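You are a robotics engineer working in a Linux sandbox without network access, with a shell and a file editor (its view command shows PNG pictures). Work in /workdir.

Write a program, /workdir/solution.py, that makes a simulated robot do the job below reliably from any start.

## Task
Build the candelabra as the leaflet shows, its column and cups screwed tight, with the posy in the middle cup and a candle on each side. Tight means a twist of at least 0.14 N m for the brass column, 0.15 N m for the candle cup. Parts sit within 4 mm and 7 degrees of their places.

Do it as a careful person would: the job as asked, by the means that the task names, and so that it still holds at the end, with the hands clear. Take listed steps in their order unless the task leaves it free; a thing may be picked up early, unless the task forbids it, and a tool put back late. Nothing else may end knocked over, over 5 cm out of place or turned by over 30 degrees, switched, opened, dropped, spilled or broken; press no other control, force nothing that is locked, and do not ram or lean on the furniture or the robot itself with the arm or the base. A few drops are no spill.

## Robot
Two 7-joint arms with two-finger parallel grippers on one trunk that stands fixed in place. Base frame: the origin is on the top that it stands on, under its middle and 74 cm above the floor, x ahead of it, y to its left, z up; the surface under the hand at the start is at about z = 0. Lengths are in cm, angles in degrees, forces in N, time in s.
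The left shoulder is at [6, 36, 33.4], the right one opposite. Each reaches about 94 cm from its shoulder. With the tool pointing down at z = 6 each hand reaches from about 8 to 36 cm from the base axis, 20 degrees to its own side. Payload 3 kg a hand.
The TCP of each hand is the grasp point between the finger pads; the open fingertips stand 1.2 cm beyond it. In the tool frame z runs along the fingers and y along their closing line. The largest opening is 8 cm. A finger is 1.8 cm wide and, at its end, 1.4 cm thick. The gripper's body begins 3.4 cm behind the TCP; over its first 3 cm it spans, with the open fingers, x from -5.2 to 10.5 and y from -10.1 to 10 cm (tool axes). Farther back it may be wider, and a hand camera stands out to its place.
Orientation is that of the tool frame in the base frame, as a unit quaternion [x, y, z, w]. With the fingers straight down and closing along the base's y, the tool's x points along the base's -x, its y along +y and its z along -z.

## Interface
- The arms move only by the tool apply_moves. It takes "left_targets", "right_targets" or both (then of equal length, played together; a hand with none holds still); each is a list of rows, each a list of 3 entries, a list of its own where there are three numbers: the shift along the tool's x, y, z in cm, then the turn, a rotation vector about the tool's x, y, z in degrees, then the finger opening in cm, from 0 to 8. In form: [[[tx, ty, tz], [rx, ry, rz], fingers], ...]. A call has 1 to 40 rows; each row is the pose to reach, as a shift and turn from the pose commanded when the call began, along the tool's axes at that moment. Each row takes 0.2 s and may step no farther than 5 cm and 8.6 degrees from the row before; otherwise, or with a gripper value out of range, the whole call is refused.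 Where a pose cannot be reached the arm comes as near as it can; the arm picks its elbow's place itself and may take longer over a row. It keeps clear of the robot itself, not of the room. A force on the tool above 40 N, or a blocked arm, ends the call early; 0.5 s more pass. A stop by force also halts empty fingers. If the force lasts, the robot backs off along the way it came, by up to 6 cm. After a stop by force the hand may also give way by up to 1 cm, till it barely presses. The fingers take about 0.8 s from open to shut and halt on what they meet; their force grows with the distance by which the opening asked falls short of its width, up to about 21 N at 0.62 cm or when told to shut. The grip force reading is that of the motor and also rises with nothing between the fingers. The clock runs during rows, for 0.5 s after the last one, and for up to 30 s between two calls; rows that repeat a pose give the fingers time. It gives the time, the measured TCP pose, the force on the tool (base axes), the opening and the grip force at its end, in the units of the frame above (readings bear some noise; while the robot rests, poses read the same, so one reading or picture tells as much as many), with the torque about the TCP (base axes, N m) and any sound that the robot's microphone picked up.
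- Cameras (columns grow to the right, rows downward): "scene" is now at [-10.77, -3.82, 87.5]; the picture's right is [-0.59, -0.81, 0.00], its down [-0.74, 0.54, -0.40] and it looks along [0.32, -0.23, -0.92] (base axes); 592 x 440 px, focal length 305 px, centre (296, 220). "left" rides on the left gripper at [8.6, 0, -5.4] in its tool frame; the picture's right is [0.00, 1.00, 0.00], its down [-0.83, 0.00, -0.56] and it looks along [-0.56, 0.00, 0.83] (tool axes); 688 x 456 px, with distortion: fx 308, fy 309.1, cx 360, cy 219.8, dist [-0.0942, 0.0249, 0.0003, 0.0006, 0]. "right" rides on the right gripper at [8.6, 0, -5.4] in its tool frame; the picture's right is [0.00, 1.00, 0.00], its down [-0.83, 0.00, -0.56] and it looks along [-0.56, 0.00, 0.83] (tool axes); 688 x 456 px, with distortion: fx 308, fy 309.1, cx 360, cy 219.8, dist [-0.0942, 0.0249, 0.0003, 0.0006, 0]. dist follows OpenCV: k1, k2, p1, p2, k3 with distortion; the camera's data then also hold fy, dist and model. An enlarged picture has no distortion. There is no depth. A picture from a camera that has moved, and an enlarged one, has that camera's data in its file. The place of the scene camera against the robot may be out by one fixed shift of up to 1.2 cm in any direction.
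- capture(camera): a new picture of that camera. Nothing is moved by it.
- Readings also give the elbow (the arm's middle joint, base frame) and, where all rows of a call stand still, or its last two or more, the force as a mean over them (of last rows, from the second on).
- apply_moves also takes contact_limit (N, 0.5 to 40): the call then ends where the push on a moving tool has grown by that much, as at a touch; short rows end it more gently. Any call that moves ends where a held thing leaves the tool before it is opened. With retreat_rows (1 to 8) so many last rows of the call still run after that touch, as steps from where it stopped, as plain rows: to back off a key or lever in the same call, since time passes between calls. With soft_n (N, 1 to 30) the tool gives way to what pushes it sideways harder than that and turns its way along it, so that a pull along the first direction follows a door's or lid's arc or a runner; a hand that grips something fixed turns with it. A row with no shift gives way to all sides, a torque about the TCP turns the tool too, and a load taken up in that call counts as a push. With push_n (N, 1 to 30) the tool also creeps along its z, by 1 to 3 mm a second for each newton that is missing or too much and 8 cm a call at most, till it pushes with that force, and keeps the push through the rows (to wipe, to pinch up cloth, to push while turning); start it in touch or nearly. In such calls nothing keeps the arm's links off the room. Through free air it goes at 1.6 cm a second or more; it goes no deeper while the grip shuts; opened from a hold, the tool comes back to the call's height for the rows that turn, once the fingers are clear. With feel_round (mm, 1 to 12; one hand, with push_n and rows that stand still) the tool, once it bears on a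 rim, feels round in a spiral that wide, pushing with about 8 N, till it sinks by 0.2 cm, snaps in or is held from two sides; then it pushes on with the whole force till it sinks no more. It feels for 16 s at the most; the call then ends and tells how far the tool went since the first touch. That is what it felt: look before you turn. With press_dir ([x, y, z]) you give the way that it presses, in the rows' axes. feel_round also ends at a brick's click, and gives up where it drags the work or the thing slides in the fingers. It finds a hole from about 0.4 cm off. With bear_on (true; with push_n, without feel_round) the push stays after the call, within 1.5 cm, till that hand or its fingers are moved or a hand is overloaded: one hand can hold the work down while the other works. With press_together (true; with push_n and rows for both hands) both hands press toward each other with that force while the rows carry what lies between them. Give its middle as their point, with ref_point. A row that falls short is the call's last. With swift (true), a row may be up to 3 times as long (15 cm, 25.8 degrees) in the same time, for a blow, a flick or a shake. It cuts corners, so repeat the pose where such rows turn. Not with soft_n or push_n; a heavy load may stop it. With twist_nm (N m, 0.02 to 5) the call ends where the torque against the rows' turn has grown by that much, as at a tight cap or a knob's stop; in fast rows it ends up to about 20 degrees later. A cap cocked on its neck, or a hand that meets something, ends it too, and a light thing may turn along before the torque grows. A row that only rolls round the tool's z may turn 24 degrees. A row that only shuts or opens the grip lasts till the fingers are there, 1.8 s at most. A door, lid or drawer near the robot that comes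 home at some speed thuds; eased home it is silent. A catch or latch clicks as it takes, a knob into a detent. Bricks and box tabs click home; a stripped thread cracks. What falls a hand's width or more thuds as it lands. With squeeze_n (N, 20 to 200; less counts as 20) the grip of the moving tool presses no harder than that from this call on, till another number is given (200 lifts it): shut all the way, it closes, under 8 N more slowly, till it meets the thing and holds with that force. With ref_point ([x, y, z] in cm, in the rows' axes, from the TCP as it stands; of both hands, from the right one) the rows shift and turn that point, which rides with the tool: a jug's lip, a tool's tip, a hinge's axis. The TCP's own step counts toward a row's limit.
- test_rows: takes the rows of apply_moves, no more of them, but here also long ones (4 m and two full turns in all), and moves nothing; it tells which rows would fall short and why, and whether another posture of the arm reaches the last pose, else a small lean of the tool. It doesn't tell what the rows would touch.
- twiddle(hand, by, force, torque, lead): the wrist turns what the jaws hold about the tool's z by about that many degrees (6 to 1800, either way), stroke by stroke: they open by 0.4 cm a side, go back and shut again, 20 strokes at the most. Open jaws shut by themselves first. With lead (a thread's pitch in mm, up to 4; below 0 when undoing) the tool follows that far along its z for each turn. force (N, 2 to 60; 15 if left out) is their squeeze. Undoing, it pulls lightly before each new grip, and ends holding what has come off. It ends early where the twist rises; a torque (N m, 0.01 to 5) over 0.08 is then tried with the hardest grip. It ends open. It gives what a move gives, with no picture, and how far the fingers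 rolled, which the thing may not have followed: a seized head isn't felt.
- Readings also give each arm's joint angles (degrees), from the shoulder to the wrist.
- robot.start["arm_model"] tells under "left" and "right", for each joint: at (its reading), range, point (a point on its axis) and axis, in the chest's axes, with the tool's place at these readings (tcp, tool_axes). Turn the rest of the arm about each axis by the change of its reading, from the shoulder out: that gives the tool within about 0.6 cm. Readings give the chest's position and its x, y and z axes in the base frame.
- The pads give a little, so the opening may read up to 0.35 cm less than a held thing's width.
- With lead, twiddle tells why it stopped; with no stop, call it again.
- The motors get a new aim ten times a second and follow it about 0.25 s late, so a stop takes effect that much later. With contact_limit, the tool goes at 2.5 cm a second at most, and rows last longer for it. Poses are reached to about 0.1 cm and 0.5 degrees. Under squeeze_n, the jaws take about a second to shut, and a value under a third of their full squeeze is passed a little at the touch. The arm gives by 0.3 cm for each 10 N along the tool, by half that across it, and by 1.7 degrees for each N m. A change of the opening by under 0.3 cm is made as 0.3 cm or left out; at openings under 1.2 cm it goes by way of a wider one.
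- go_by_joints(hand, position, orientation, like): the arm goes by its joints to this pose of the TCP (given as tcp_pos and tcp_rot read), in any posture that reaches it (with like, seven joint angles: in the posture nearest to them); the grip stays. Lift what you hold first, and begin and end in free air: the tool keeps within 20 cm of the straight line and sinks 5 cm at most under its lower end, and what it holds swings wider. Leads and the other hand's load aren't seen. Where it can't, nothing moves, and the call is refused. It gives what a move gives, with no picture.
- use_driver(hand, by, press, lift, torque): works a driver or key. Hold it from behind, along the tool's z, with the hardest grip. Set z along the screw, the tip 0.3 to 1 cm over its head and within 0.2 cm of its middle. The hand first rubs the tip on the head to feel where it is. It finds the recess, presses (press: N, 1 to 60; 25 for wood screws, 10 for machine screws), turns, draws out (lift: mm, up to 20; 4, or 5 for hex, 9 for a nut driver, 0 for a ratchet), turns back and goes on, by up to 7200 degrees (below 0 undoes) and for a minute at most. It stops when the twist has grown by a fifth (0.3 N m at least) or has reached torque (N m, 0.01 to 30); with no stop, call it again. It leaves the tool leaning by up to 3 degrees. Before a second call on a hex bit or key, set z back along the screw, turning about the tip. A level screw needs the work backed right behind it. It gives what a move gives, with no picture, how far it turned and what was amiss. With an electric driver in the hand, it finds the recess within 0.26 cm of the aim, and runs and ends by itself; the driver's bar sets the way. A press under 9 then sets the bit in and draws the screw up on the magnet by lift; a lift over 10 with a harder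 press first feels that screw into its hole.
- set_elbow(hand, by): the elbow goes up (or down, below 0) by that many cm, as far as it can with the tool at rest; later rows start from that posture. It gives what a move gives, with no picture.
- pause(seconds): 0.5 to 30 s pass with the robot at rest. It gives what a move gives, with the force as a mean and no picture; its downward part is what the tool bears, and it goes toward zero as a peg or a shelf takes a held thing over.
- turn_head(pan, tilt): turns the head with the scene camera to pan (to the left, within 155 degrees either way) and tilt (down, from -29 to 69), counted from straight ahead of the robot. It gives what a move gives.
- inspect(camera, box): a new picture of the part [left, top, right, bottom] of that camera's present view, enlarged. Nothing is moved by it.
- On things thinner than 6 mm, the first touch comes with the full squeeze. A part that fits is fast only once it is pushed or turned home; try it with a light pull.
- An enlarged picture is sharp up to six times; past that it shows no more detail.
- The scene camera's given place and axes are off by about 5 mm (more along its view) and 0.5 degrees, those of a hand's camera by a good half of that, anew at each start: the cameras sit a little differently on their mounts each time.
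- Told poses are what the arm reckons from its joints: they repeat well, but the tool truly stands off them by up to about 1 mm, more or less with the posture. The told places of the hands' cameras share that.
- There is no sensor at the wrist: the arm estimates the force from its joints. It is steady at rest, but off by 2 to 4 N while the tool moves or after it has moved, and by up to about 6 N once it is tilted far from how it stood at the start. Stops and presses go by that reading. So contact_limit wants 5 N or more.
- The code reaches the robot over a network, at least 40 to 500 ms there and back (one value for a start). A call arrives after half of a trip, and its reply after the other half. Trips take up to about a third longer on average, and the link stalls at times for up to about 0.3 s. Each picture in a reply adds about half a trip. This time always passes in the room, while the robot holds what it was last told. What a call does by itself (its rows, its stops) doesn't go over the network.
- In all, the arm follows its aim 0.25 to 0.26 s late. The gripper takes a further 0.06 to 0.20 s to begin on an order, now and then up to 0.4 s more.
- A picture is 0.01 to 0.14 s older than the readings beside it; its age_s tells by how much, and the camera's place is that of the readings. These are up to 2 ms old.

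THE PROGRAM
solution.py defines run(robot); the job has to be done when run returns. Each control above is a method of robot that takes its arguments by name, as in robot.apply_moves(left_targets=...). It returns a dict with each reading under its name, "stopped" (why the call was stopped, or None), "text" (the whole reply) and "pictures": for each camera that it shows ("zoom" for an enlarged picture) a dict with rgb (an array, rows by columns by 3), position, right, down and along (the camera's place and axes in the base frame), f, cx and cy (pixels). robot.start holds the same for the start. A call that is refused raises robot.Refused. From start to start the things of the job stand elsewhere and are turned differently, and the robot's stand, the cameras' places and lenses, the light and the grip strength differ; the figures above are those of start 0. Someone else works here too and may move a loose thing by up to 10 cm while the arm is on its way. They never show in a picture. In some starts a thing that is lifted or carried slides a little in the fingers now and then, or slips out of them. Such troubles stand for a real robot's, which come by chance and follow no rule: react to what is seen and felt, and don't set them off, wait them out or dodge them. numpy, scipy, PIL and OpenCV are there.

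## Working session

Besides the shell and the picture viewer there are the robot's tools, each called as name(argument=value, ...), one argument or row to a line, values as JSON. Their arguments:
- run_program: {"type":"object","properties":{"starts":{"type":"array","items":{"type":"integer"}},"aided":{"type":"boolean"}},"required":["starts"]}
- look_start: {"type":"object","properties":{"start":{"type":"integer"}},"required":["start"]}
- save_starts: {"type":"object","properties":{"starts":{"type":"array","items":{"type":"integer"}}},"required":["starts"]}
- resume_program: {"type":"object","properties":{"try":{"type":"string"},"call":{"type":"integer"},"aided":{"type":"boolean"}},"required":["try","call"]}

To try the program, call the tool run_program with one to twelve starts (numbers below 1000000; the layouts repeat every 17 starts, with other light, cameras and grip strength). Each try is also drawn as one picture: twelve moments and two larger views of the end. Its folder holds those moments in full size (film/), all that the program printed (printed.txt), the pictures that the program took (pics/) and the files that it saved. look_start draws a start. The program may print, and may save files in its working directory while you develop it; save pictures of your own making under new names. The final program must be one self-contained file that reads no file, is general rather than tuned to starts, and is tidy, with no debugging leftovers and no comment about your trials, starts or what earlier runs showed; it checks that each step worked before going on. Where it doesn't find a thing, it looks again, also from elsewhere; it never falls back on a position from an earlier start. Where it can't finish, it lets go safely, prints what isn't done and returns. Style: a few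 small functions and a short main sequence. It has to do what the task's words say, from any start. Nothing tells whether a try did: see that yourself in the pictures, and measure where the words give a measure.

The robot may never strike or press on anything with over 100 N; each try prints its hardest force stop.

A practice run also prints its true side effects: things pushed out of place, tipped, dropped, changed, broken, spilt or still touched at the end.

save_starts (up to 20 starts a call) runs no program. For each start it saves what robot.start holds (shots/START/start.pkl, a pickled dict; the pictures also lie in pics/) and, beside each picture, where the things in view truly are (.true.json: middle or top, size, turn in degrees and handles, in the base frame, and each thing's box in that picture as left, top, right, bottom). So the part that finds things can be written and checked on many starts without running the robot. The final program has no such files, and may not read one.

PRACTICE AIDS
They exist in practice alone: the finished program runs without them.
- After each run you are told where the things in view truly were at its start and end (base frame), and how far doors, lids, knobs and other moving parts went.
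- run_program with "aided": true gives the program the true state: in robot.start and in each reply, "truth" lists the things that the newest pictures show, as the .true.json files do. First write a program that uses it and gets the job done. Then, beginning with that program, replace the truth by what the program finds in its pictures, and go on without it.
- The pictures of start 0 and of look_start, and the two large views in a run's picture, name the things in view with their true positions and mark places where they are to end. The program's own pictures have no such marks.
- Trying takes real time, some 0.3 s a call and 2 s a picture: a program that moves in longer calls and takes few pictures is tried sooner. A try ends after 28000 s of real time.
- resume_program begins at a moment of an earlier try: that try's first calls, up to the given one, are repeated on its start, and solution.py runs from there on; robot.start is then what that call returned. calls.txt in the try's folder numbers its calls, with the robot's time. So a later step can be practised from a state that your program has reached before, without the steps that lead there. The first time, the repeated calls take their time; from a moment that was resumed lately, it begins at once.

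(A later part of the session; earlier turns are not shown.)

run_program(
  starts=[0,1,2,3,4,7,9,13,14,16],
  aided=true,
)

```text
start 0: the program ran to its end; ended at 1719 s after 863 calls; force stops 0; side effects: none; picture: runs/037_start0/film.png
truly, at the start (base frame, cm): candelabra foot middle [24.1, -22.4, 1.7], turned 97.0 degrees; candelabra branch middle [28.1, -38.1, 3.5], turned 5.0 degrees; drip dish middle [10.9, -0.1, 2.2], turned 101.0 degrees; drip dish middle [17.8, 1.2, 2.2], turned 101.0 degrees; drip dish middle [24.7, 2.6, 2.2], turned 101.0 degrees; short dinner candle middle [24.7, -48.6, 7.1], turned 114.0 degrees; short dinner candle middle [31.0, -45.9, 7.1], turned 114.0 degrees; brass column middle [12.5, -16.3, 1.4], turned -42.0 degrees; candle cup middle [12.3, -6.8, 2.5], turned 101.0 degrees; candle cup middle [34.0, -11.7, 1.7], turned -47.0 degrees; candle cup middle [26.0, -4.1, 2.5], turned 101.0 degrees; candelabra leaflet middle [51.9, -32.8, 13.3], turned -93.0 degrees; candle holder block middle [24.7, -48.6, 1.5], turned -66.0 degrees; branch holder middle [36.2, -24.0, 1.5], turned -90.0 degrees; white rose middle [31.8, 16.0, 8.9], turned 90.0 degrees; red ranunculus middle [35.3, 22.0, 8.7], turned 90.0 degrees
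truly, at the end (base frame, cm): candelabra foot middle [40.1, -6.0, 1.7], turned -174.0 degrees; candelabra branch middle [40.1, -6.1, 11.0], turned -111.0 degrees; drip dish middle [43.1, 2.1, 14.0], turned -145.0 degrees; drip dish middle [36.9, -14.2, 14.0], turned 125.0 degrees; drip dish middle [40.0, -6.1, 14.0], turned 65.0 degrees; short dinner candle middle [43.2, 2.1, 21.1], turned 78.0 degrees; short dinner candle middle [36.9, -14.3, 21.1], turned 113.0 degrees; taped posy middle [40.0, -6.1, 19.6], turned 173.0 degrees; brass column middle [40.1, -6.0, 6.1], turned 110.0 degrees; candle cup middle [43.2, 2.1, 15.5], turned -152.0 degrees; candle cup middle [40.1, -6.1, 15.5], turned -41.0 degrees; candle cup middle [36.9, -14.3, 15.5], turned 108.0 degrees
The candelabra is built.

start 1: the program ran to its end; ended at 488 s after 252 calls; force stops 0; side effects: none; picture: runs/037_start1/film.png
truly, at the start (base frame, cm): candelabra foot middle [23.7, -38.7, 1.7], turned -13.0 degrees; candelabra branch middle [38.6, -38.0, 4.4], turned -83.0 degrees; drip dish middle [21.7, -7.5, 2.2], turned 90.0 degrees; drip dish middle [28.7, -7.5, 2.2], turned 90.0 degrees; drip dish middle [35.7, -7.5, 2.2], turned 90.0 degrees; short dinner candle middle [31.4, -54.5, 7.1], turned 92.0 degrees; short dinner candle middle [38.1, -54.3, 7.1], turned 92.0 degrees; brass column middle [5.4, -11.8, 1.4], turned -171.0 degrees; candle cup middle [15.7, -17.8, 1.5], turned 94.0 degrees; candle cup middle [30.3, -26.3, 1.7], turned -21.0 degrees; candle cup middle [38.4, -21.3, 1.7], turned -161.0 degrees; red ranunculus middle [35.4, 12.0, 8.7], turned 90.0 degrees; candelabra leaflet middle [55.7, -27.8, 13.3], turned -96.0 degrees; white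 rose middle [31.8, 6.0, 8.9], turned 90.0 degrees; candle holder block middle [31.4, -54.5, 1.5], turned -88.0 degrees; branch holder middle [38.6, -38.0, 1.5], turned -83.0 degrees
truly, at the end (base frame, cm): candelabra foot middle [57.6, 48.9, 2.0], turned -101.0 degrees; candelabra branch middle [38.6, -38.0, 4.4], turned -83.0 degrees; drip dish middle [21.7, -7.5, 2.2], turned 90.0 degrees; drip dish middle [28.7, -7.5, 2.2], turned 90.0 degrees; drip dish middle [35.7, -7.5, 2.2], turned 90.0 degrees; short dinner candle middle [31.4, -54.5, 7.1], turned 92.0 degrees; short dinner candle middle [38.1, -54.3, 7.1], turned 92.0 degrees; taped posy middle [12.5, -56.6, 1.9], turned -44.0 degrees; brass column middle [5.4, -11.8, 1.4], turned -171.0 degrees; candle cup middle [15.7, -17.8, 1.5], turned 94.0 degrees; candle cup middle [30.3, -26.3, 1.7], turned -21.0 degrees; candle cup middle [38.4, -21.3, 1.7], turned -161.0 degrees
Setback: no clear way for the left arm
Setback: no clear way for the left arm
Setback: no foot is seen
Setback: no foot is seen
Setback: no foot is seen
Setback: no foot is seen
Not done: a foot is not in place; a column is not in place; a branch is not in place; a di

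start 2: the program ran to its end; ended at 1352 s after 875 calls; force stops 0; side effects: none; picture: runs/037_start2/film.png
truly, at the start (base frame, cm): candelabra foot middle [14.8, -1.5, 1.7], turned 132.0 degrees; candelabra branch middle [28.6, 2.4, 3.5], turned -92.0 degrees; drip dish middle [25.2, 24.1, 2.2], turned 94.0 degrees; drip dish middle [32.2, 24.6, 2.2], turned 94.0 degrees; drip dish middle [39.2, 25.1, 2.2], turned 94.0 degrees; short dinner candle middle [25.5, -26.5, 7.1], turned 118.0 degrees; short dinner candle middle [31.5, -23.2, 7.1], turned 118.0 degrees; taped posy middle [9.2, -17.9, 1.9], turned 113.0 degrees; brass column middle [3.5, 15.3, 1.4], turned -117.0 degrees; candle cup middle [13.9, 19.4, 1.7], turned -148.0 degrees; candle cup middle [16.6, 11.8, 1.7], turned -122.0 degrees; candle cup middle [40.8, 16.4, 2.5], turned -98.0 degrees; candelabra leaflet middle [56.2, 0.5, 13.3], turned -87.0 degrees; white rose middle [31.8, 41.0, 8.9], turned 90.0 degrees; red ranunculus middle [35.3, 47.0, 8.7], turned 90.0 degrees; pink dahlia middle [24.8, 41.0, 8.6], turned 90.0 degrees
truly, at the end (base frame, cm): candelabra foot middle [14.6, -1.1, 1.7], turned 125.0 degrees; candelabra branch middle [14.6, -1.1, 11.0], turned -75.0 degrees; drip dish middle [12.3, 7.3, 14.0], turned 169.0 degrees; drip dish middle [16.8, -9.6, 14.0], turned 75.0 degrees; drip dish middle [14.7, -1.1, 14.0], turned 69.0 degrees; short dinner candle middle [12.3, 7.4, 21.1], turned 98.0 degrees; short dinner candle middle [16.9, -9.6, 21.1], turned 103.0 degrees; taped posy middle [14.6, -1.1, 19.6], turned -22.0 degrees; brass column middle [14.6, -1.1, 6.1], turned 145.0 degrees; candle cup middle [12.3, 7.4, 15.5], turned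 -141.0 degrees; candle cup middle [14.6, -1.1, 15.5], turned 3.0 degrees; candle cup middle [16.9, -9.6, 15.5], turned -152.0 degrees; yellow ranunculus middle [21.3, 47.0, 8.6], turned 90.0 degrees; purple rose middle [28.3, 47.0, 8.9], turned 90.0 degrees; pink dahlia middle [24.8, 41.0, 8.6], turned 90.0 degrees
The candelabra is built.

start 3: the program ran to its end; ended at 1555 s after 970 calls; force stops 0; side effects: none; picture: runs/037_start3/film.png
truly, at the start (base frame, cm): candelabra foot middle [15.9, -13.1, 1.7], turned -172.0 degrees; candelabra branch middle [32.2, -4.9, 4.4], turned -79.0 degrees; drip dish middle [18.3, 26.9, 2.2], turned 78.0 degrees; drip dish middle [25.1, 25.4, 2.2], turned 78.0 degrees; drip dish middle [32.0, 24.0, 2.2], turned 78.0 degrees; short dinner candle middle [32.5, -29.6, 7.1], turned 120.0 degrees; short dinner candle middle [38.4, -26.2, 7.1], turned 120.0 degrees; taped posy middle [3.7, -19.7, 1.9], turned -86.0 degrees; brass column middle [17.2, 0.5, 1.4], turned -179.0 degrees; candle cup middle [16.9, 20.2, 2.5], turned 78.0 degrees; candle cup middle [21.0, 10.0, 1.7], turned -165.0 degrees; candle cup middle [30.6, 17.3, 2.5], turned 78.0 degrees; candelabra leaflet middle [51.5, 3.9, 13.3], turned -93.0 degrees; white rose middle [31.8, 36.0, 8.9], turned 90.0 degrees; red ranunculus middle [35.4, 42.0, 8.7], turned 90.0 degrees; candle holder block middle [32.5, -29.6, 1.5], turned -60.0 degrees
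truly, at the end (base frame, cm): candelabra foot middle [21.2, -10.3, 1.7], turned -135.0 degrees; candelabra branch middle [21.2, -10.3, 11.0], turned 3.0 degrees; drip dish middle [12.5, -10.8, 14.0], turned -114.0 degrees; drip dish middle [30.0, -9.9, 14.0], turned 35.0 degrees; drip dish middle [21.3, -10.3, 14.0], turned 80.0 degrees; short dinner candle middle [12.5, -10.8, 21.1], turned -169.0 degrees; short dinner candle middle [30.0, -9.9, 21.1], turned 148.0 degrees; taped posy middle [21.3, -10.3, 19.6], turned 7.0 degrees; brass column middle [21.2, -10.3, 6.1], turned 149.0 degrees; candle cup middle [21.2, -10.3, 15.5], turned -47.0 degrees; candle cup middle [30.0, -9.9, 15.5], turned -168.0 degrees; candle cup middle [12.5, -10.8, 15.5], turned 89.0 degrees; yellow ranunculus middle [21.4, 42.0, 8.6], turned 90.0 degrees
Setback: the posy could not be gripped
Setback: the posy could not be gripped
The candelabra is built.

start 4: the program ran to its end; ended at 1943 s after 1240 calls; force stops 0; side effects: none; picture: runs/037_start4/film.png
truly, at the start (base frame, cm): candelabra foot middle [19.6, -28.7, 1.7], turned -14.0 degrees; candelabra branch middle [30.5, -35.7, 1.3], turned -91.0 degrees; drip dish middle [24.6, -5.4, 2.2], turned 88.0 degrees; drip dish middle [31.6, -5.7, 2.2], turned 88.0 degrees; drip dish middle [38.6, -5.9, 2.2], turned 88.0 degrees; short dinner candle middle [21.7, -61.8, 7.1], turned 105.0 degrees; short dinner candle middle [28.2, -60.0, 7.1], turned 105.0 degrees; taped posy middle [7.2, -50.0, 1.9], turned 75.0 degrees; brass column middle [27.3, -47.9, 1.4], turned 168.0 degrees; candle cup middle [5.5, -22.8, 1.7], turned 34.0 degrees; candle cup middle [31.3, -12.5, 2.5], turned 88.0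 degrees; candle cup middle [38.3, -12.7, 2.5], turned 88.0 degrees; candelabra leaflet middle [53.9, -25.7, 13.3], turned -90.0 degrees; candle holder block middle [21.7, -61.8, 1.5], turned -75.0 degrees; red ranunculus middle [35.4, 12.0, 8.7], turned 90.0 degrees; white rose middle [31.8, 6.0, 8.9], turned 90.0 degrees
truly, at the end (base frame, cm): candelabra foot middle [38.8, -25.4, 1.7], turned 70.0 degrees; candelabra branch middle [38.8, -25.4, 11.0], turned 64.0 degrees; drip dish middle [38.8, -25.4, 14.0], turned -70.0 degrees; drip dish middle [42.6, -17.6, 14.0], turned -28.0 degrees; drip dish middle [34.9, -33.2, 14.0], turned 47.0 degrees; short dinner candle middle [42.7, -17.5, 21.1], turned -160.0 degrees; short dinner candle middle [34.9, -33.3, 21.1], turned 123.0 degrees; taped posy middle [38.8, -25.4, 19.6], turned 99.0 degrees; brass column middle [38.8, -25.4, 6.1], turned -165.0 degrees; candle cup middle [38.8, -25.4, 15.5], turned 0.0 degrees; candle cup middle [34.8, -33.3, 15.5], turned 175.0 degrees; candle cup middle [42.7, -17.5, 15.5], turned -110.0 degrees
Setback: the posy could not be gripped
Setback: no posy is seen
Setback: no posy is seen
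Setback: no posy is seen
Setback: no posy is seen
Setback: no posy is seen
Not done: a posy is not in place

start 7: the program ran to its end; ended at 1437 s after 853 calls; force stops 0; side effects: none; picture: runs/037_start7/film.png
truly, at the start (base frame, cm): candelabra foot middle [24.3, 0.5, 1.7], turned 170.0 degrees; candelabra branch middle [31.0, 14.0, 3.5], turned -159.0 degrees; drip dish middle [25.5, 35.7, 2.2], turned 69.0 degrees; drip dish middle [32.1, 33.2, 2.2], turned 69.0 degrees; drip dish middle [38.6, 30.7, 2.2], turned 69.0 degrees; short dinner candle middle [16.5, -11.7, 7.1], turned 93.0 degrees; short dinner candle middle [23.3, -11.4, 7.1], turned 93.0 degrees; taped posy middle [5.8, -12.8, 4.7], turned -106.0 degrees; brass column middle [11.3, -2.3, 1.4], turned 112.0 degrees; candle cup middle [3.9, 19.9, 1.7], turned 119.0 degrees; candle cup middle [29.6, 26.8, 2.5], turned 69.0 degrees; candle cup middle [36.2, 24.3, 2.5], turned 69.0 degrees; candelabra leaflet middle [56.2, 12.0, 13.3], turned -88.0 degrees; red ranunculus middle [35.4, 52.0, 8.7], turned 90.0 degrees; white rose middle [31.8, 46.0, 8.9], turned 90.0 degrees; purple rose middle [28.3, 52.0, 8.9], turned 90.0 degrees
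truly, at the end (base frame, cm): candelabra foot middle [24.1, 0.3, 1.7], turned 166.0 degrees; candelabra branch middle [24.1, 0.3, 11.0], turned 156.0 degrees; drip dish middle [16.1, 3.8, 14.0], turned 171.0 degrees; drip dish middle [32.1, -3.2, 14.0], turned 60.0 degrees; drip dish middle [24.1, 0.2, 14.0], turned 1.0 degrees; short dinner candle middle [16.5, -11.7, 7.1], turned 93.0 degrees; short dinner candle middle [23.3, -11.4, 7.1], turned 93.0 degrees; taped posy middle [5.8, -12.8, 4.7], turned -106.0 degrees; brass column middle [24.1, 0.3, 6.1], turned 21.0 degrees; candle cup middle [24.1, 0.3, 15.5], turned -165.0 degrees; candle cup middle [32.2, -3.2, 15.5], turned 82.0 degrees; candle cup middle [16.1, 3.8, 15.5], turned 114.0 degrees
truly, parts that move: brown carton left top flap turns from 90 (shut) to 0 (open) degrees: 0 at the start, 0 to 0 on the way, 0 at the end
Setback: the column was lost
Setback: no clear way for the left arm
Setback: no clear way for the left arm
Setback: no clear way for the left arm
Setback: no clear way for the left arm
Setback: no clear way for the left arm
The hands could not be cleared: no clear way for the left arm
Not done: a posy is not in place; a candle is not in place; a candle is not in place

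start 9: the program ran to its end; ended at 1333 s after 869 calls; force stops 0; side effects: none; picture: runs/037_start9/film.png
truly, at the start (base frame, cm): candelabra foot middle [23.1, 10.2, 1.7], turned 106.0 degrees; candelabra branch middle [36.0, 1.2, 4.4], turned -107.0 degrees; drip dish middle [22.6, 30.9, 2.2], turned 88.0 degrees; drip dish middle [29.6, 30.6, 2.2], turned 88.0 degrees; drip dish middle [36.5, 30.4, 2.2], turned 88.0 degrees; short dinner candle middle [17.9, -16.2, 7.1], turned 98.0 degrees; short dinner candle middle [24.7, -15.2, 7.1], turned 98.0 degrees; taped posy middle [26.0, -29.6, 1.9], turned -131.0 degrees; brass column middle [8.0, 0.3, 1.4], turned 97.0 degrees; candle cup middle [15.7, 23.5, 1.4], turned 92.0 degrees; candle cup middle [29.3, 23.8, 2.5], turned 88.0 degrees; candle cup middle [36.3, 23.6, 2.5], turned 88.0 degrees; red ranunculus middle [35.3, 52.0, 8.7], turned 90.0 degrees; white rose middle [31.8, 46.0, 8.9], turned 90.0 degrees; purple rose middle [28.3, 52.0, 8.9], turned 90.0 degrees; candelabra leaflet middle [56.4, 11.9, 13.3], turned -88.0 degrees
truly, at the end (base frame, cm): candelabra foot middle [23.0, 10.3, 1.7], turned 104.0 degrees; candelabra branch middle [23.0, 10.3, 11.0], turned -169.0 degrees; drip dish middle [31.6, 12.0, 14.0], turned 83.0 degrees; drip dish middle [23.0, 10.2, 14.0], turned 83.0 degrees; drip dish middle [14.4, 8.5, 14.0], turned 131.0 degrees; short dinner candle middle [31.7, 12.1, 21.1], turned 72.0 degrees; short dinner candle middle [14.4, 8.6, 21.1], turned -2.0 degrees; taped posy middle [23.0, 10.3, 19.6], turned -117.0 degrees; brass column middle [23.0, 10.3, 6.1], turned -3.0 degrees; candle cup middle [23.0, 10.3, 15.5], turned -28.0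 degrees; candle cup middle [14.4, 8.6, 15.5], turned 151.0 degrees; candle cup middle [31.7, 12.0, 15.5], turned 58.0 degrees; yellow ranunculus middle [21.3, 52.0, 8.6], turned 90.0 degrees; purple rose middle [28.3, 52.0, 8.9], turned 90.0 degrees; pink dahlia middle [24.8, 46.0, 8.6], turned 90.0 degrees
truly, parts that move: brown carton left top flap turns from 90 (shut) to 0 (open) degrees: 0 at the start, 0 to 0 on the way, 0 at the end
The candelabra is built.

start 13: the program ran to its end; ended at 1506 s after 960 calls; force stops 0; side effects: none; picture: runs/037_start13/film.png
truly, at the start (base frame, cm): candelabra foot middle [24.8, -2.1, 1.7], turned -92.0 degrees; candelabra branch middle [41.5, 0.9, 1.3], turned -91.0 degrees; drip dish middle [21.7, 32.5, 2.2], turned 90.0 degrees; drip dish middle [28.7, 32.5, 2.2], turned 90.0 degrees; drip dish middle [35.7, 32.5, 2.2], turned 90.0 degrees; short dinner candle middle [31.0, -20.3, 7.1], turned 100.0 degrees; short dinner candle middle [37.7, -19.1, 7.1], turned 100.0 degrees; taped posy middle [6.0, -17.1, 1.9], turned -154.0 degrees; brass column middle [23.7, 13.7, 1.4], turned 107.0 degrees; candle cup middle [7.3, 22.2, 1.7], turned 167.0 degrees; candle cup middle [34.8, 16.7, 1.7], turned -98.0 degrees; candle cup middle [39.8, 21.9, 1.7], turned 30.0 degrees; white rose middle [31.8, 46.0, 8.9], turned 90.0 degrees; red ranunculus middle [35.4, 52.0, 8.7], turned 90.0 degrees; candelabra leaflet middle [54.4, -1.2, 13.3], turned -91.0 degrees; purple rose middle [28.3, 52.0, 8.9], turned 90.0 degrees
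truly, at the end (base frame, cm): candelabra foot middle [24.8, -2.1, 1.7], turned -93.0 degrees; candelabra branch middle [24.8, -2.1, 11.0], turned 90.0 degrees; drip dish middle [24.8, 6.7, 14.0], turned 103.0 degrees; drip dish middle [24.9, -10.8, 14.0], turned 74.0 degrees; drip dish middle [24.8, -2.1, 14.0], turned 43.0 degrees; short dinner candle middle [24.8, 6.7, 21.1], turned 128.0 degrees; short dinner candle middle [24.9, -10.9, 21.1], turned 28.0 degrees; taped posy middle [24.8, -2.1, 19.6], turned -14.0 degrees; brass column middle [24.8, -2.1, 6.1], turned -92.0 degrees; candle cup middle [24.8, -2.1, 15.5], turned -21.0 degrees; candle cup middle [24.8, 6.7, 15.5], turned -82.0 degrees; candle cup middle [24.9, -10.9, 15.5], turned 11.0 degrees; yellow ranunculus middle [21.4, 52.0, 8.6], turned 90.0 degrees; purple rose middle [28.3, 52.0, 8.9], turned 90.0 degrees; pink dahlia middle [24.9, 46.0, 8.6], turned 90.0 degrees
truly, parts that move: brown carton left wall turns from 90 (shut) to 0 (open) degrees: 2 at the start, 2 to 2 on the way, 2 at the end; brown carton left bottom flap turns from 90 (shut) to 0 (open) degrees: 0 at the start, 0 to 0 on the way, 0 at the end
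Setback: the column is not where it was seen
Setback: no clear way for the left arm
The candelabra is built.

start 14: the program ran to its end; ended at 893 s after 378 calls; force stops 0; side effects: none; picture: runs/037_start14/film.png
truly, at the start (base frame, cm): candelabra foot middle [16.9, 12.8, 1.7], turned 82.0 degrees; candelabra branch middle [37.0, 2.3, 4.4], turned -96.0 degrees; drip dish middle [22.0, 34.6, 2.2], turned 94.0 degrees; drip dish middle [29.0, 35.1, 2.2], turned 94.0 degrees; drip dish middle [36.0, 35.6, 2.2], turned 94.0 degrees; short dinner candle middle [30.1, -16.2, 7.1], turned 87.0 degrees; short dinner candle middle [36.8, -16.6, 7.1], turned 87.0 degrees; taped posy middle [22.2, -4.5, 1.9], turned -77.0 degrees; brass column middle [2.0, 22.9, 1.4], turned -24.0 degrees; candle cup middle [28.8, 14.3, 1.7], turned -149.0 degrees; candle cup middle [31.5, 22.4, 1.5], turned -176.0 degrees; candle cup middle [37.0, 19.4, 1.7], turned -114.0 degrees; red ranunculus middle [35.4, 52.0, 8.7], turned 90.0 degrees; candelabra leaflet middle [56.3, 11.9, 13.3], turned -92.0 degrees; white rose middle [31.8, 46.0, 8.9], turned 90.0 degrees; purple rose middle [28.3, 52.0, 8.9], turned 90.0 degrees
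truly, at the end (base frame, cm): candelabra foot middle [26.4, 4.6, 1.7], turned 85.0 degrees; candelabra branch middle [37.0, 2.3, 4.4], turned -96.0 degrees; drip dish middle [22.0, 34.6, 2.2], turned 94.0 degrees; drip dish middle [29.0, 35.1, 2.2], turned 94.0 degrees; drip dish middle [36.0, 35.6, 2.2], turned 94.0 degrees; short dinner candle middle [30.1, -16.2, 7.1], turned 87.0 degrees; short dinner candle middle [36.8, -16.6, 7.1], turned 87.0 degrees; taped posy middle [22.2, -4.5, 1.9], turned -77.0 degrees; brass column middle [2.0, 22.9, 1.4], turned -24.0 degrees; candle cup middle [28.8, 14.3, 1.7], turned -149.0 degrees; candle cup middle [31.5, 22.4, 1.5], turned -176.0 degrees; candle cup middle [37.0, 19.4, 1.7], turned -114.0 degrees; yellow ranunculus middle [21.4, 52.0, 8.6], turned 90.0 degrees; purple rose middle [28.3, 52.0, 8.9], turned 90.0 degrees; pink dahlia middle [24.9, 46.0, 8.6], turned 90.0 degrees
truly, parts that move: brown carton left wall turns from 90 (shut) to 0 (open) degrees: 2 at the start, 2 to 2 on the way, 2 at the end; brown carton left bottom flap turns from 90 (shut) to 0 (open) degrees: 0 at the start, 0 to 0 on the way, 0 at the end; brown carton left top flap turns from 90 (shut) to 0 (open) degrees: 0 at the start, 0 to 0 on the way, 0 at the end
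Setback: the foot is not where it was seen
Setback: the column could not be gripped
Setback: the column could not be gripped
Setback: the column could not be gripped
Setback: the column could not be gripped
Setback: the column could not be gripped
Not done: a column is not in place; a branch is not in place; a dish is not in place; a di

start 16: the program ran to its end; ended at 1676 s after 1027 calls; force stops 0; side effects: none; picture: runs/037_start16/film.png
truly, at the start (base frame, cm): candelabra foot middle [15.3, 0.9, 1.7], turned 114.0 degrees; candelabra branch middle [27.7, 10.3, 1.3], turned -92.0 degrees; drip dish middle [24.7, 36.7, 2.2], turned 71.0 degrees; drip dish middle [31.3, 34.4, 2.2], turned 71.0 degrees; drip dish middle [37.9, 32.0, 2.2], turned 71.0 degrees; short dinner candle middle [32.0, -17.6, 7.1], turned 87.0 degrees; short dinner candle middle [38.8, -18.0, 7.1], turned 87.0 degrees; taped posy middle [8.8, -12.4, 1.9], turned -69.0 degrees; brass column middle [2.3, 18.3, 1.4], turned 54.0 degrees; candle cup middle [22.5, 30.3, 2.5], turned 71.0 degrees; candle cup middle [29.1, 27.9, 2.5], turned 71.0 degrees; candle cup middle [35.7, 25.6, 2.5], turned 71.0 degrees; red ranunculus middle [35.4, 52.0, 8.7], turned 90.0 degrees; white rose middle [31.8, 46.0, 8.9], turned 90.0 degrees; purple rose middle [28.3, 52.0, 8.9], turned 90.0 degrees; pink dahlia middle [24.9, 46.0, 8.6], turned 90.0 degrees
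truly, at the end (base frame, cm): candelabra foot middle [15.0, 1.1, 1.7], turned 105.0 degrees; candelabra branch middle [15.0, 1.1, 11.0], turned -129.0 degrees; drip dish middle [20.5, 7.9, 14.0], turned 122.0 degrees; drip dish middle [9.5, -5.6, 14.0], turned 108.0 degrees; drip dish middle [15.0, 1.1, 14.0], turned 93.0 degrees; short dinner candle middle [20.5, 8.0, 21.1], turned 104.0 degrees; short dinner candle middle [9.4, -5.7, 21.1], turned 109.0 degrees; taped posy middle [15.0, 1.1, 19.6], turned -49.0 degrees; brass column middle [15.0, 1.1, 6.1], turned 0.0 degrees; candle cup middle [15.0, 1.1, 15.5], turned -5.0 degrees; candle cup middle [20.5, 8.0, 15.5], turned 61.0 degrees; candle cup middle [9.4, -5.7, 15.5], turned -112.0 degrees; yellow ranunculus middle [21.4, 52.0, 8.6], turned 90.0 degrees; purple rose middle [28.3, 52.0, 8.9], turned 90.0 degrees; pink dahlia middle [24.9, 46.0, 8.6], turned 90.0 degrees
Setback: the posy is not where it was seen
The candelabra is built.
```

```bash
cd /workdir; dev/lg 037_start1 200 | head -60
```

```text
[ 1] left mount [ 0.05 0.36 -0.81 0.06 -0.01 -0.05] 0.88
[ 4] right mount [ 0.02 -0.06 0.06 -0.08 0.09 0.17] 0.9
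[ 67] survey 67.1 [('foot', 23.9, -38.6, 1.7, 0), ('branch', 38.6, -37.9, 4.5, 0), ('dish', 35.7, -7.4, 2.2, 0), ('dish', 21.7, -7.5, 2.2, 0), ('dish', 28.8, -7.4, 2.2, 0), ('column', 5.3, -12.0, 1.4,
[ 67] site [11.5 0. ] 105 7.17 10 12
[ 67] MOVE foot [ 23.9 -38.6 1.7] left lean -22 z3.5 -> 0.0 cost 11.2 cpu 155
[ 115] look foot [ 23.75 -38.82 1.68] moved [-0.13 -0.26 -0. ] 0.0deg q 0.85 x 0.94 err [ 0.05 -0.12 -0.02]
[ 121] gap 2.94 3.0
Setback: no clear way for the left arm
 >> go_by_joints heard: thud
[ 149] astray left [ 13. -2. 2. -0. 0. 5. -27.] stopped (left hand): the held thing left the tool
 >> go_by_joints heard: thud
[ 196] survey 196.4 [('branch', 38.6, -38.0, 4.5, 0), ('dish', 35.8, -7.4, 2.2, 0), ('dish', 21.8, -7.4, 2.2, 0), ('dish', 28.8, -7.4, 2.2, 0), ('column', 5.3, -11.8, 1.4, 92), ('cup', 15.5, -17.9, 1.
[ 196] MOVE foot [ 23.7 -38.8 1.7] left lean -22 z3.5 -> 0.0 cost 14.2 cpu 179
Setback: no clear way for the left arm
[ 266] survey 266.4 [('branch', 38.5, -38.0, 4.5, 0), ('dish', 35.7, -7.5, 2.2, 0), ('dish', 21.7, -7.4, 2.2, 0), ('dish', 28.7, -7.4, 2.1, 0), ('column', 5.3, -11.8, 1.4, 92), ('cup', 15.3, -17.6, 1.
Setback: no foot is seen
[ 333] survey 333.3 [('branch', 38.6, -38.0, 4.5, 0), ('dish', 35.9, -7.5, 2.1, 0), ('dish', 21.8, -7.5, 2.1, 0), ('dish', 28.9, -7.5, 2.1, 0), ('column', 5.4, -11.8, 1.4, 92), ('cup', 15.7, -17.8, 1.
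Setback: no foot is seen
[ 401] survey 400.9 [('branch', 38.7, -38.1, 4.5, 0), ('dish', 35.9, -7.4, 2.1, 0), ('dish', 21.8, -7.5, 2.1, 0), ('dish', 28.8, -7.5, 2.1, 0), ('column', 5.4, -11.9, 1.4, 92), ('cup', 15.8, -18.0, 1.
Setback: no foot is seen
[ 468] survey 467.9 [('branch', 38.6, -38.0, 4.4, 0), ('dish', 35.7, -7.5, 2.2, 0), ('dish', 21.7, -7.5, 2.2, 0), ('dish', 28.7, -7.5, 2.1, 0), ('column', 5.3, -11.9, 1.4, 92), ('cup', 15.8, -17.9, 1.
Setback: no foot is seen
Not done: a foot is not in place; a column is not in place; a branch is not in place; a dish is not in place; a dish is not in place; a dish is not in place; a cup is not in place; a cup is not in pla
```

```bash
cd /workdir; dev/lg 037_start14 200 | head -70
```

```text
[ 2] left mount [ 0.01 0.17 0.15 0.08 -0.17 0.05] 0.91
[ 5] right mount [ 0.23 -0.01 0.22 0.01 0.05 0.15] 0.88
[ 81] survey 80.8 [('foot', 17.0, 12.6, 1.7, 0), ('branch', 37.0, 2.2, 4.4, 0), ('dish', 29.0, 34.9, 2.1, 0), ('dish', 36.0, 35.4, 2.1, 0), ('dish', 22.0, 34.4, 2.1, 0), ('column', 1.8, 22.9, 1.4, 92)
[ 81] site [28. 4.5] 150 4.82 8 12
[ 81] MOVE foot [17. 12.6 1.7] right lean 0 z3.2 -> 0.0 cost 5.0 cpu 104
[ 125] look foot [16.2 13.8 1.55] moved [-0.76 1.2 -0.15] 0.0deg q 0.09 x 0.34 err [-5.3 -3.1 -0.15]
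Setback: the foot is not where it was seen
[ 202] survey 202.3 [('foot', 21.5, 16.8, 1.7, 0), ('branch', 37.0, 2.2, 4.4, 0), ('dish', 29.0, 35.0, 2.1, 0), ('dish', 35.9, 35.5, 2.1, 0), ('dish', 21.9, 34.5, 2.1, 0), ('column', 1.5, 22.9, 1.4, 9
[ 202] site [26.5 4.5] 135 4.54 8 12
[ 202] MOVE foot [21.5 16.8 1.7] right lean 10 z3.2 -> 0.0 cost 6.3 cpu 230
[ 247] look foot [21.53 16.86 1.69] moved [ 0.03 0.08 -0.02] 0.0deg q 0.93 x 0.98 err [ 0.03 -0.04 -0.01]
[ 254] gap 2.96 3.0
[ 269] load foot [26.55 4.46 4.66] moved [ 0.05 -0.04 -0.14] 0.3deg q 0.93 x 2.96 err [ 0.05 -0.14 0.06]
[ 269] load foot [26.55 4.46 4.66] moved [ 0. -0. -0.] 0.0deg q 0.91 x 2.96 err [ 0.05 -0.14 0.06]
[ 274] lowered 0.04 [-1. 0.1 -9. ] row 8 (right hand): touch
[ 277] sight foot [26.42 4.49 1.62] moved [-0.08 -0.01 -0.08] 0.1deg q 0.96 x 0.97 err [ 0.02 -0.11 -0.08]
[ 277] MOVE column [ 1.5 22.9 1.4] right lean -123 z2.7 -> ('station', array([ 39.2, -32.3, 2.3])) cost 0.7 cpu 245
[ 306] look column [ 2.08 22.8 1.49] moved [ 0.53 -0.14 0.07] 172.6deg q 0.95 x 0.78 err [ 0.08 -0.1 0.09]
[ 306] MOVE column [ 2.1 22.8 1.5] right lean -44 z6.0 -> ('station', array([16.2, 13.2, 6.8])) cost 11.0 cpu 257
[ 326] look column [ 2.11 22.7 1.46] moved [ 0.04 -0.1 -0.03] 0.0deg q 0.89 x 0.86 err [ 0.11 -0.2 0.06]
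 >> apply_moves right hand out of reach, approached as far as the arm can: row 13 (row 13: the arm would meet the robot's body; short by 0.3 cm and 0.0 degrees)
[ 331] gap 4.46 2.6
Setback: the column could not be gripped
[ 407] survey 407.3 [('branch', 37.0, 2.3, 4.4, 0), ('dish', 35.9, 35.5, 2.1, 0), ('dish', 28.9, 35.0, 2.1, 0), ('dish', 22.0, 34.6, 2.1, 0), ('column', 1.9, 22.9, 1.4, 92), ('cup', 28.8, 14.3, 1.7, 0
[ 407] MOVE column [ 1.9 22.9 1.4] left lean -44 z5.8 -> ('station', array([16. , 12.9, 6.6])) cost 11.9 cpu 284
[ 448] look column [ 1.96 22.84 1.41] moved [ 0.08 -0.08 -0.02] 3.4deg q 0.92 x 0.86 err [-0.04 -0.06 0.01]
 >> apply_moves left hand out of reach, approached as far as the arm can: row 13 (row 13: the arm would meet the robot's body; short by 0.7 cm and 0.0 degrees)
[ 453] gap 4.5 2.6
Setback: the column could not be gripped
[ 523] survey 523.1 [('branch', 37.0, 2.3, 4.4, 0), ('dish', 29.0, 35.1, 2.1, 0), ('dish', 21.9, 34.6, 2.1, 0), ('dish', 36.0, 35.6, 2.1, 0), ('column', 1.6, 23.2, 1.4, 92), ('cup', 31.4, 22.4, 1.5, 9
[ 523] MOVE column [ 1.6 23.2 1.4] right lean -124 z2.7 -> ('station', array([ 39.2, -32.3, 2.3])) cost 3.1 cpu 318
[ 570] look column [ 2.08 22.96 1.44] moved [ 0.52 -0.22 0.02] 173.6deg q 0.94 x 0.80 err [0.08 0.06 0.04]
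[ 570] MOVE column [ 2.1 23. 1.4] right lean -43 z5.9 -> ('station', array([16.2, 13.1, 6.7])) cost 12.3 cpu 329
[ 592] look column [ 2.08 22.81 1.41] moved [ 0. -0.14 -0.03] 0.4deg q 0.94 x 0.88 err [ 0.08 -0.09 0.01]
 >> apply_moves right hand out of reach, approached as far as the arm can: row 12 (row 12: the arm would meet the robot's body; short by 0.4 cm and 0.0 degrees)
[ 597] gap 4.46 2.6
Setback: the column could not be gripped
[ 673] survey 673.4 [('branch', 37.0, 2.2, 4.4, 0), ('dish', 22.0, 34.5, 2.1, 0), ('dish', 29.0, 35.0, 2.1, 0), ('dish', 36.0, 35.5, 2.1, 0), ('column', 1.6, 23.1, 1.4, 92), ('cup', 31.4, 22.4, 1.5, 9
[ 673] MOVE column [ 1.6 23.1 1.4] right lean -124 z2.6 -> ('station', array([ 39.1, -32.4, 2.2])) cost 3.2 cpu 361
[ 717] look column [ 2.06 22.85 1.4 ] moved [ 0.45 -0.29 -0.02] 172.9deg q 0.95 x 0.78 err [ 0.06 -0.05 0. ]
[ 717] MOVE column [ 2.1 22.9 1.4] left lean -43 z5.7 -> ('station', array([16. , 12.9, 6.5])) cost 13.3 cpu 369
[ 751] look column [ 1.97 22.88 1.42] moved [-0.09 0.03 0.01] 0.2deg q 0.92 x 0.88 err [-0.03 -0.02 0.02]
 >> apply_moves left hand out of reach, approached as far as the arm can: row 13 (row 13: the arm would meet the robot's body; short by 0.5 cm and 0.0 degrees)
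[ 756] gap 4.5 2.6
Setback: the column could not be gripped
[ 826] survey 825.9 [('branch', 37.0, 2.2, 4.5, 0), ('dish', 28.9, 35.0, 2.1, 0), ('dish', 21.9, 34.6, 2.1, 0), ('dish', 36.0, 35.5, 2.1, 0), ('column', 1.9, 22.9, 1.4, 92), ('cup', 31.3, 22.2, 1.5, 9
[ 826] MOVE column [ 1.9 22.9 1.4] right lean -44 z5.9 -> ('station', array([16.2, 13.1, 6.7])) cost 13.4 cpu 395
[ 866] look column [ 2.04 22.83 1.4 ] moved [ 0.15 -0.07 -0.03] 4.8deg q 0.86 x 0.87 err [ 0.04 -0.07 -0. ]
 >> apply_moves right hand out of reach, approached as far as the arm can: row 12 (row 12: the arm would meet the robot's body; short by 0.7 cm and 0.0 degrees)
[ 872] gap 4.46 2.6
Setback: the column could not be gripped
Not done: a column is not in place; a branch is not in place; a dish is not in place; a dish is not in place; a dish is not in place; a cup is not in place; a cup is not in place; a cup is not in plac
```

```bash
cd /workdir; dev/lg 037_start4 230 1150 | grep -v stroke | cut -c1-230 | head -50
```

```text
[ 1152] load cup [ 38.82 -25.45 19.35] moved [-0. -0.06 -0. ] 0.1deg q 0.93 x 2.82 err [ 0.02 -0.05 -0.05]
[ 1158] support dish [ 38.81 -25.38 14.05] moved [-0.01 0.01 -0.1 ] 0.8deg q 0.81 x 0.00 err [ 0.01 0.02 -0.05]
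[ 1158] tip [-0.09 -0.01 -0.01] 0.8
[ 1158] load cup [ 38.83 -25.39 19.34] moved [ 0.01 -0.01 -0.01] 0.1deg q 0.87 x 2.82 err [0.03 0.01 0.04]
[ 1163] lowered 0.08 [-0.2 1.6 2.5] None
[ 1166] sight dish [ 38.74 -25.39 14.11] moved [ 0.02 -0. 0.08] 0.9deg q 0.93 x 0.83 err [0.04 0.01 0.01]
[ 1166] on stud [-0.03 0.01 0.38] [ 0.01 -0.03 0.45]
[ 1168] sight cup [ 38.72 -25.43 15.88] moved [-0. -0.04 0.25] 0.2deg q 0.93 x 0.77 err [ 0.02 -0.03 -0.02]
[ 1290] MOVE posy [ 7.3 -49.7 1.9] right SHOVE -> cost 1.8 cpu 341
[ 1322] look posy [ 6.71 -49.75 1.72] moved [-0.62 -0.08 -0.21] 6.1deg q 0.67 x 1.00 err [-0.49 0.25 -0.18]
[ 1335] MOVE posy [ 10.5 -51.1 1.7] right lean -56 z3.9 -> ('station', array([ 12.5, -13.4, 2.7])) cost 18.7 cpu 349
[ 1348] look posy [ 10.62 -51.34 1.71] moved [ 0.17 -0.2 -0.01] 2.3deg q 0.98 x 1.00 err [ 0.02 0.06 -0.19]
[ 1353] gap 2.01 2.1
[ 1373] load posy [ 13.04 -13.54 4.1 ] moved [ 0.04 -0.04 -0.14] 0.8deg q 1.00 x 2.01 err [-0.06 -0.04 -0.1 ]
[ 1377] lowered 0.2 [ 1.1 1.6 -1.2] row 6 (right hand): touch
[ 1378] lowered 0.18 [ 2.3 2.4 -2.6] row 4 (right hand): touch
[ 1381] MOVE posy [ 13. -13.5 1.9] left lean -62 z3.9 -> 0.0 cost 8.7 cpu 357
[ 1395] astray right [ 27. -0. -27. 1. -0. -0. 0.] None
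[ 1396] astray right [ 27. -0. -27. 0. -0. -0. 0.] None
[ 1408] look posy [ 14.03 -14.64 2.03] moved [ 1.03 -1.14 0.09] 5.6deg q 0.62 x 1.00 err [ 1.03 -0.14 0.13]
[ 1411] gap 3.27 2.1
Setback: the posy could not be gripped
[ 1480] survey 1479.9 [('candle', 21.6, -61.8, 6.8, 0), ('candle', 28.2, -60.0, 6.8, 0), ('posy', 13.0, -14.7, 1.9, 78)]
[ 1480] MOVE posy [ 13. -14.7 1.9] left lean -75 z3.9 -> 0.0 cost 10.0 cpu 372
[ 1497] astray right [ 23. -1. -22. 2. -1. -1. 0.] None
[ 1498] astray right [ 23. -1. -22. 2. -1. -1. 0.] None
[ 1508] look posy [ 13. -14.65 1.94] moved [ 0.04 0.05 -0.01] 2.0deg q 1.00 x 1.00 err [-0. -0.15 0.04]
[ 1514] gap 2.01 2.1
[ 1536] load posy [ 38.89 -25.6 25.1 ] moved [ 0.13 -0.11 0.05] 0.1deg q 1.00 x 1.98 err [ 0.09 0. -0. ]
[ 1537] support cup [ 38.87 -25.37 15.46] moved [ 0.11 0.12 -0.09] 0.4deg q 0.92 x 0.00 err [ 0.07 0.13 -0.04]
[ 1537] load posy [ 38.82 -25.54 25.08] moved [ 0.06 -0.05 0.03] 0.0deg q 0.98 x 1.98 err [ 0.12 -0.04 -0.02]
[ 1546] lowered -0.05 [ 0.2 -3.7 0. ] row 31 (left hand): touch
[ 1548] sight posy [ 38.94 -25.53 19.68] moved [ 0.07 -0.15 -0.08] 0.3deg q 0.61 x 0.96 err [ 0.14 -0.13 0.08]
[ 1548] MOVE candle [ 28.2 -60. 6.8] right lean -42 z8.4 -> -8.8 cost 5.7 cpu 378
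[ 1570] look candle [ 28.25 -59.84 6.82] moved [0.02 0.13 0.01] 0.0deg q 0.63 x 0.83 err [ 0.05 0.16 -0.28]
[ 1576] gap 2.04 2.1
[ 1581] load candle [ 35.37 -33.59 26.4 ] moved [ 0.07 -0.07 0.05] 0.4deg q 0.92 x 2.01 err [ 0.07 0.01 -0.3 ]
[ 1583] support cup [ 35.18 -33.4 15.49] moved [-0.12 0.11 -0.06] 0.0deg q 0.98 x 0.00 err [ 0.08 -0. -0.01]
[ 1583] load candle [ 35.29 -37.51 26.33] moved [-0.01 0.01 -0.02] 0.1deg q 0.94 x 2.01 err [-0.01 0.09 -0.27]
[ 1592] lowered -0.23 [-1.4 2.6 1.1] row 32 (right hand): touch
[ 1595] sight candle [ 35.26 -33.47 21.44] moved [ 0.08 -0.06 0.35] 0.5deg q 0.78 x 0.84 err [0.06 0.03 0.34]
[ 1595] MOVE candle [ 21.6 -61.8 6.8] right lean -42 z8.4 -> 8.8 cost 5.8 cpu 381
[ 1601] look candle [ 21.61 -61.6 6.81] moved [-0. 0.18 0. ] 0.0deg q 0.62 x 0.82 err [-0.09 0.2 -0.29]
[ 1606] gap 2.04 2.1
[ 1615] load candle [ 42.65 -17.56 25.97] moved [-0.04 -0.02 -0.38] 3.2deg q 0.94 x 2.04 err [-0.15 -0.06 -0.53]
[ 1616] support cup [ 42.44 -17.45 15.58] moved [-0.25 0.09 0.03] 0.4deg q 0.90 x 0.00 err [ 0.14 -0.05 0.08]
[ 1616] load candle [ 42.76 -13.49 26.48] moved [0.07 0.05 0.13] 0.2deg q 0.93 x 2.04 err [-0.04 -0.09 -0.42]
[ 1626] lowered -0.53 [2. 2.5 0. ] None
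[ 1630] sight candle [ 42.64 -17.61 21.43] moved [ 0.2 -0.15 0.25] 0.3deg q 0.72 x 0.86 err [-0.06 -0.11 0.33]
[ 1686] there posy 0.0 0.44
```

```bash
cd /workdir; dev/lg 037_start7 210 0 400 | grep -v stroke | head -24;  dev/lg 037_start7 210 1150 | grep -v stroke | head -30
```

```text
[ 1] left mount [ 0.24 -0.18 -0.1 0.07 -0.19 0.02] 0.86
[ 5] right mount [-0.02 -0.5 0.09 0.16 0.03 0.5 ] 0.88
[ 74] survey 73.5 [('foot', 24.3, 0.5, 1.7, 0), ('branch', 31.1, 14.0, 3.5, 0), ('dish', 38.6, 30.4, 2.2, 0), ('dish', 32.0, 32.6, 2.2, 0), ('dish', 25.5, 35.3, 2.2, 0), ('column', 11.4, -2.3, 1.4, 92), ('cup',
[ 74] site [24.3 0.5] 165 stays 2.74 7 12
[ 74] MOVE column [11.4 -2.3 1.4] left lean -92 z5.8 -> ('station', array([ 38.5, -18.8, 2.3])) cost -2.0 cpu 149
[ 119] look column [11.26 -2.26 1.43] moved [-0.12 0.02 0. ] 176.0deg q 0.89 x 0.87 err [-0.04 0.04 0.03]
[ 119] MOVE column [11.3 -2.3 1.4] left lean 180 z3.5 -> ('station', array([ 38.5, -16.5, 2. ])) cost 1.1 cpu 159
[ 133] look column [11.23 -2.27 1.4 ] moved [-0.03 -0.02 -0.03] 0.3deg q 0.91 x 0.89 err [-0.07 0.03 0. ]
[ 140] gap 7.01 7.0
[ 146] load column [ 38.51 -16.5 3.68] moved [ 0.01 0. -0.04] 0.3deg q 1.00 x 7.01 err [-0.09 0. -0.02]
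[ 151] lowered -0.05 [-0.4 -0.4 1.3] row 9 (left hand): touch
[ 154] MOVE column [ 38.5 -16.5 1.4] right lean -52 z5.9 -> ('station', array([ 38.8, -16.7, 6.5])) cost 11.3 cpu 167
[ 184] look column [ 38.58 -16.49 1.4 ] moved [ 0.08 0.01 -0.02] 0.2deg q 0.84 x 0.90 err [ 0.08 0.01 -0. ]
[ 190] gap 2.5 2.6
[ 194] astray right [-1. -0. 2. 1. -2. -3. 4.] stopped (right hand): the held thing left the tool
Setback: the column was lost
[ 262] survey 261.5 [('branch', 31.1, 13.9, 3.6, 0), ('dish', 38.5, 30.3, 2.1, 0), ('dish', 32.0, 32.8, 2.2, 0), ('dish', 25.5, 35.5, 2.2, 0), ('column', 27.2, -14.5, 1.4, 92), ('cup', 36.3, 24.2, 2.5, 0), ('cu
[ 262] MOVE column [ 27.2 -14.5 1.4] right lean 180 z3.5 -> ('station', array([ 38.6, -16.5, 2. ])) cost 1.6 cpu 193
[ 291] look column [ 27.36 -14.41 1.44] moved [0.2 0.04 0.02] 0.7deg q 0.99 x 0.90 err [ 0.06 -0.01 0.04]
[ 298] gap 7.01 7.0
[ 302] load column [ 38.99 -16.57 2.86] moved [ 0.49 -0.07 -0.86] 1.3deg q 0.74 x 7.01 err [ 0.19 -0.07 -0.04]
[ 307] lowered -0.08 [-1.4 0.9 -2.3] row 8 (right hand): touch
[ 310] MOVE column [ 38.5 -16.5 1.4] left lean -52 z5.9 -> ('station', array([ 38.5, -16.1, 6.5])) cost 13.2 cpu 200
[ 334] look column [ 37.05 -16.34 1.57] moved [-1.45 0.16 0.15] 3.4deg q 0.42 x 0.88 err [0.15 0.06 0.17]
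[ 1158] look cup [ 36.9 -19.54 1.68] moved [-0.1 -0.04 -0.02] 0.0deg q 0.85 x 0.74 err [-0.1 -0.04 -0.02]
[ 1164] gap 2.78 2.9
[ 1184] sight cup [32.83 -3.63 15.07] moved [ 0.74 -0.51 -0.48] 0.1deg q 0.43 x 0.92 err [ 0.63 -0.63 -0.43]
[ 1195] load cup [23.96 0.26 19.32] moved [ 0.01 0.01 -0.03] 0.2deg q 0.89 x 2.78 err [ 0.06 0.06 -0.08]
[ 1201] support dish [23.99 0.22 14.02] moved [ 0.04 -0.03 -0.13] 0.4deg q 0.85 x 0.00 err [-0.01 0.02 -0.08]
[ 1201] tip [ 0.06 0.03 -0.02] 0.91
[ 1201] load cup [23.96 0.25 19.34] moved [ 0. 0. -0.01] 0.1deg q 0.94 x 2.78 err [-0.04 0.05 -0.06]
[ 1206] lowered 0.07 [ 0.7 -0.1 1.2] row 9 (left hand): touch
[ 1209] sight dish [24.04 0.25 14.05] moved [-0.01 -0. 0.04] 1.3deg q 0.83 x 0.88 err [-0.06 -0.05 -0.05]
[ 1209] on stud [-0.03 -0.06 0.37] [0.04 0.05 0.41]
[ 1211] sight cup [24.1 0.3 15.83] moved [0.05 0.04 0.23] 0.4deg q 0.98 x 0.81 err [ 0. -0. -0.07]
[ 1339] MOVE posy [ 5.7 -13.2 4.7] left lean 55 z3.7 -> ('station', array([26. , 16. , 2.7])) cost 15.0 cpu 282
[ 1365] astray right [-18. 1. 18. -2. -0. 1. 0.] None
[ 1366] astray right [-18. 1. 19. -2. -1. 1. 0.] None
[ 1378] astray left [ -1. 12. -12. -2. 21. 5. -9.] None
[ 1384] refused left [ 28. -42. -133. 110. 14. 75. 47.] [ 32. -49. -138. 108. 11. 69. 45.] [-93. 1. 19. 33. -1. 141. -45.] go_by_joints was refused: it found no way there; nothing moved
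 >> apply_moves left hand out of reach, approached as far as the arm can: row 3 (row 3: the arm would meet the robot's body; short by 2.5 cm and 0.0 degrees)
[ 1387] astray left [-2. 2. 2. 1. 0. 2. 1.] None
[ 1387] refused left [ 30. -47. -136. 109. 12. 71. 47.] [ 32. -49. -138. 108. 11. 69. 45.] [-93. 1. 18. 33. -1. 141. -45.] go_by_joints was refused: it found no way there; nothing moved
 >> apply_moves left hand out of reach, approached as far as the arm can: row 1 (row 1: the arm would meet the robot's body; short by 1.2 cm and 0.0 degrees)
[ 1388] astray left [-2. 2. 2. 1. 0. 2. 1.] None
[ 1388] refused left [ 30. -47. -136. 109. 12. 71. 47.] [ 32. -49. -138. 108. 11. 69. 45.] [-93. 1. 18. 33. -1. 141. -45.] go_by_joints was refused: it found no way there; nothing moved
 >> apply_moves left hand out of reach, approached as far as the arm can: row 1 (row 1: the arm would meet the robot's body; short by 1.2 cm and 0.0 degrees)
[ 1389] astray left [-2. 2. 2. 1. 0. 2. 1.] None
[ 1389] refused left [ 30. -47. -136. 109. 12. 71. 47.] [ 32. -49. -138. 108. 11. 69. 45.] [-93. 1. 18. 33. -1. 141. -45.] go_by_joints was refused: it found no way there; nothing moved
 >> apply_moves left hand out of reach, approached as far as the arm can: row 1 (row 1: the arm would meet the robot's body; short by 1.2 cm and 0.0 degrees)
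[ 1390] astray left [-2. 2. 2. 1. 0. 2. 1.] None
[ 1390] refused left [ 30. -47. -136. 109. 12. 71. 47.] [ 32. -49. -138. 108. 11. 69. 45.] [-93. 1. 18. 33. -1. 141. -45.] go_by_joints was refused: it found no way there; nothing moved
 >> apply_moves left hand out of reach, approached as far as the arm can: row 1 (row 1: the arm would meet the robot's body; short by 1.2 cm and 0.0 degrees)
[ 1392] astray left [-2. 2. 2. 1. 0. 2. 1.] None
```

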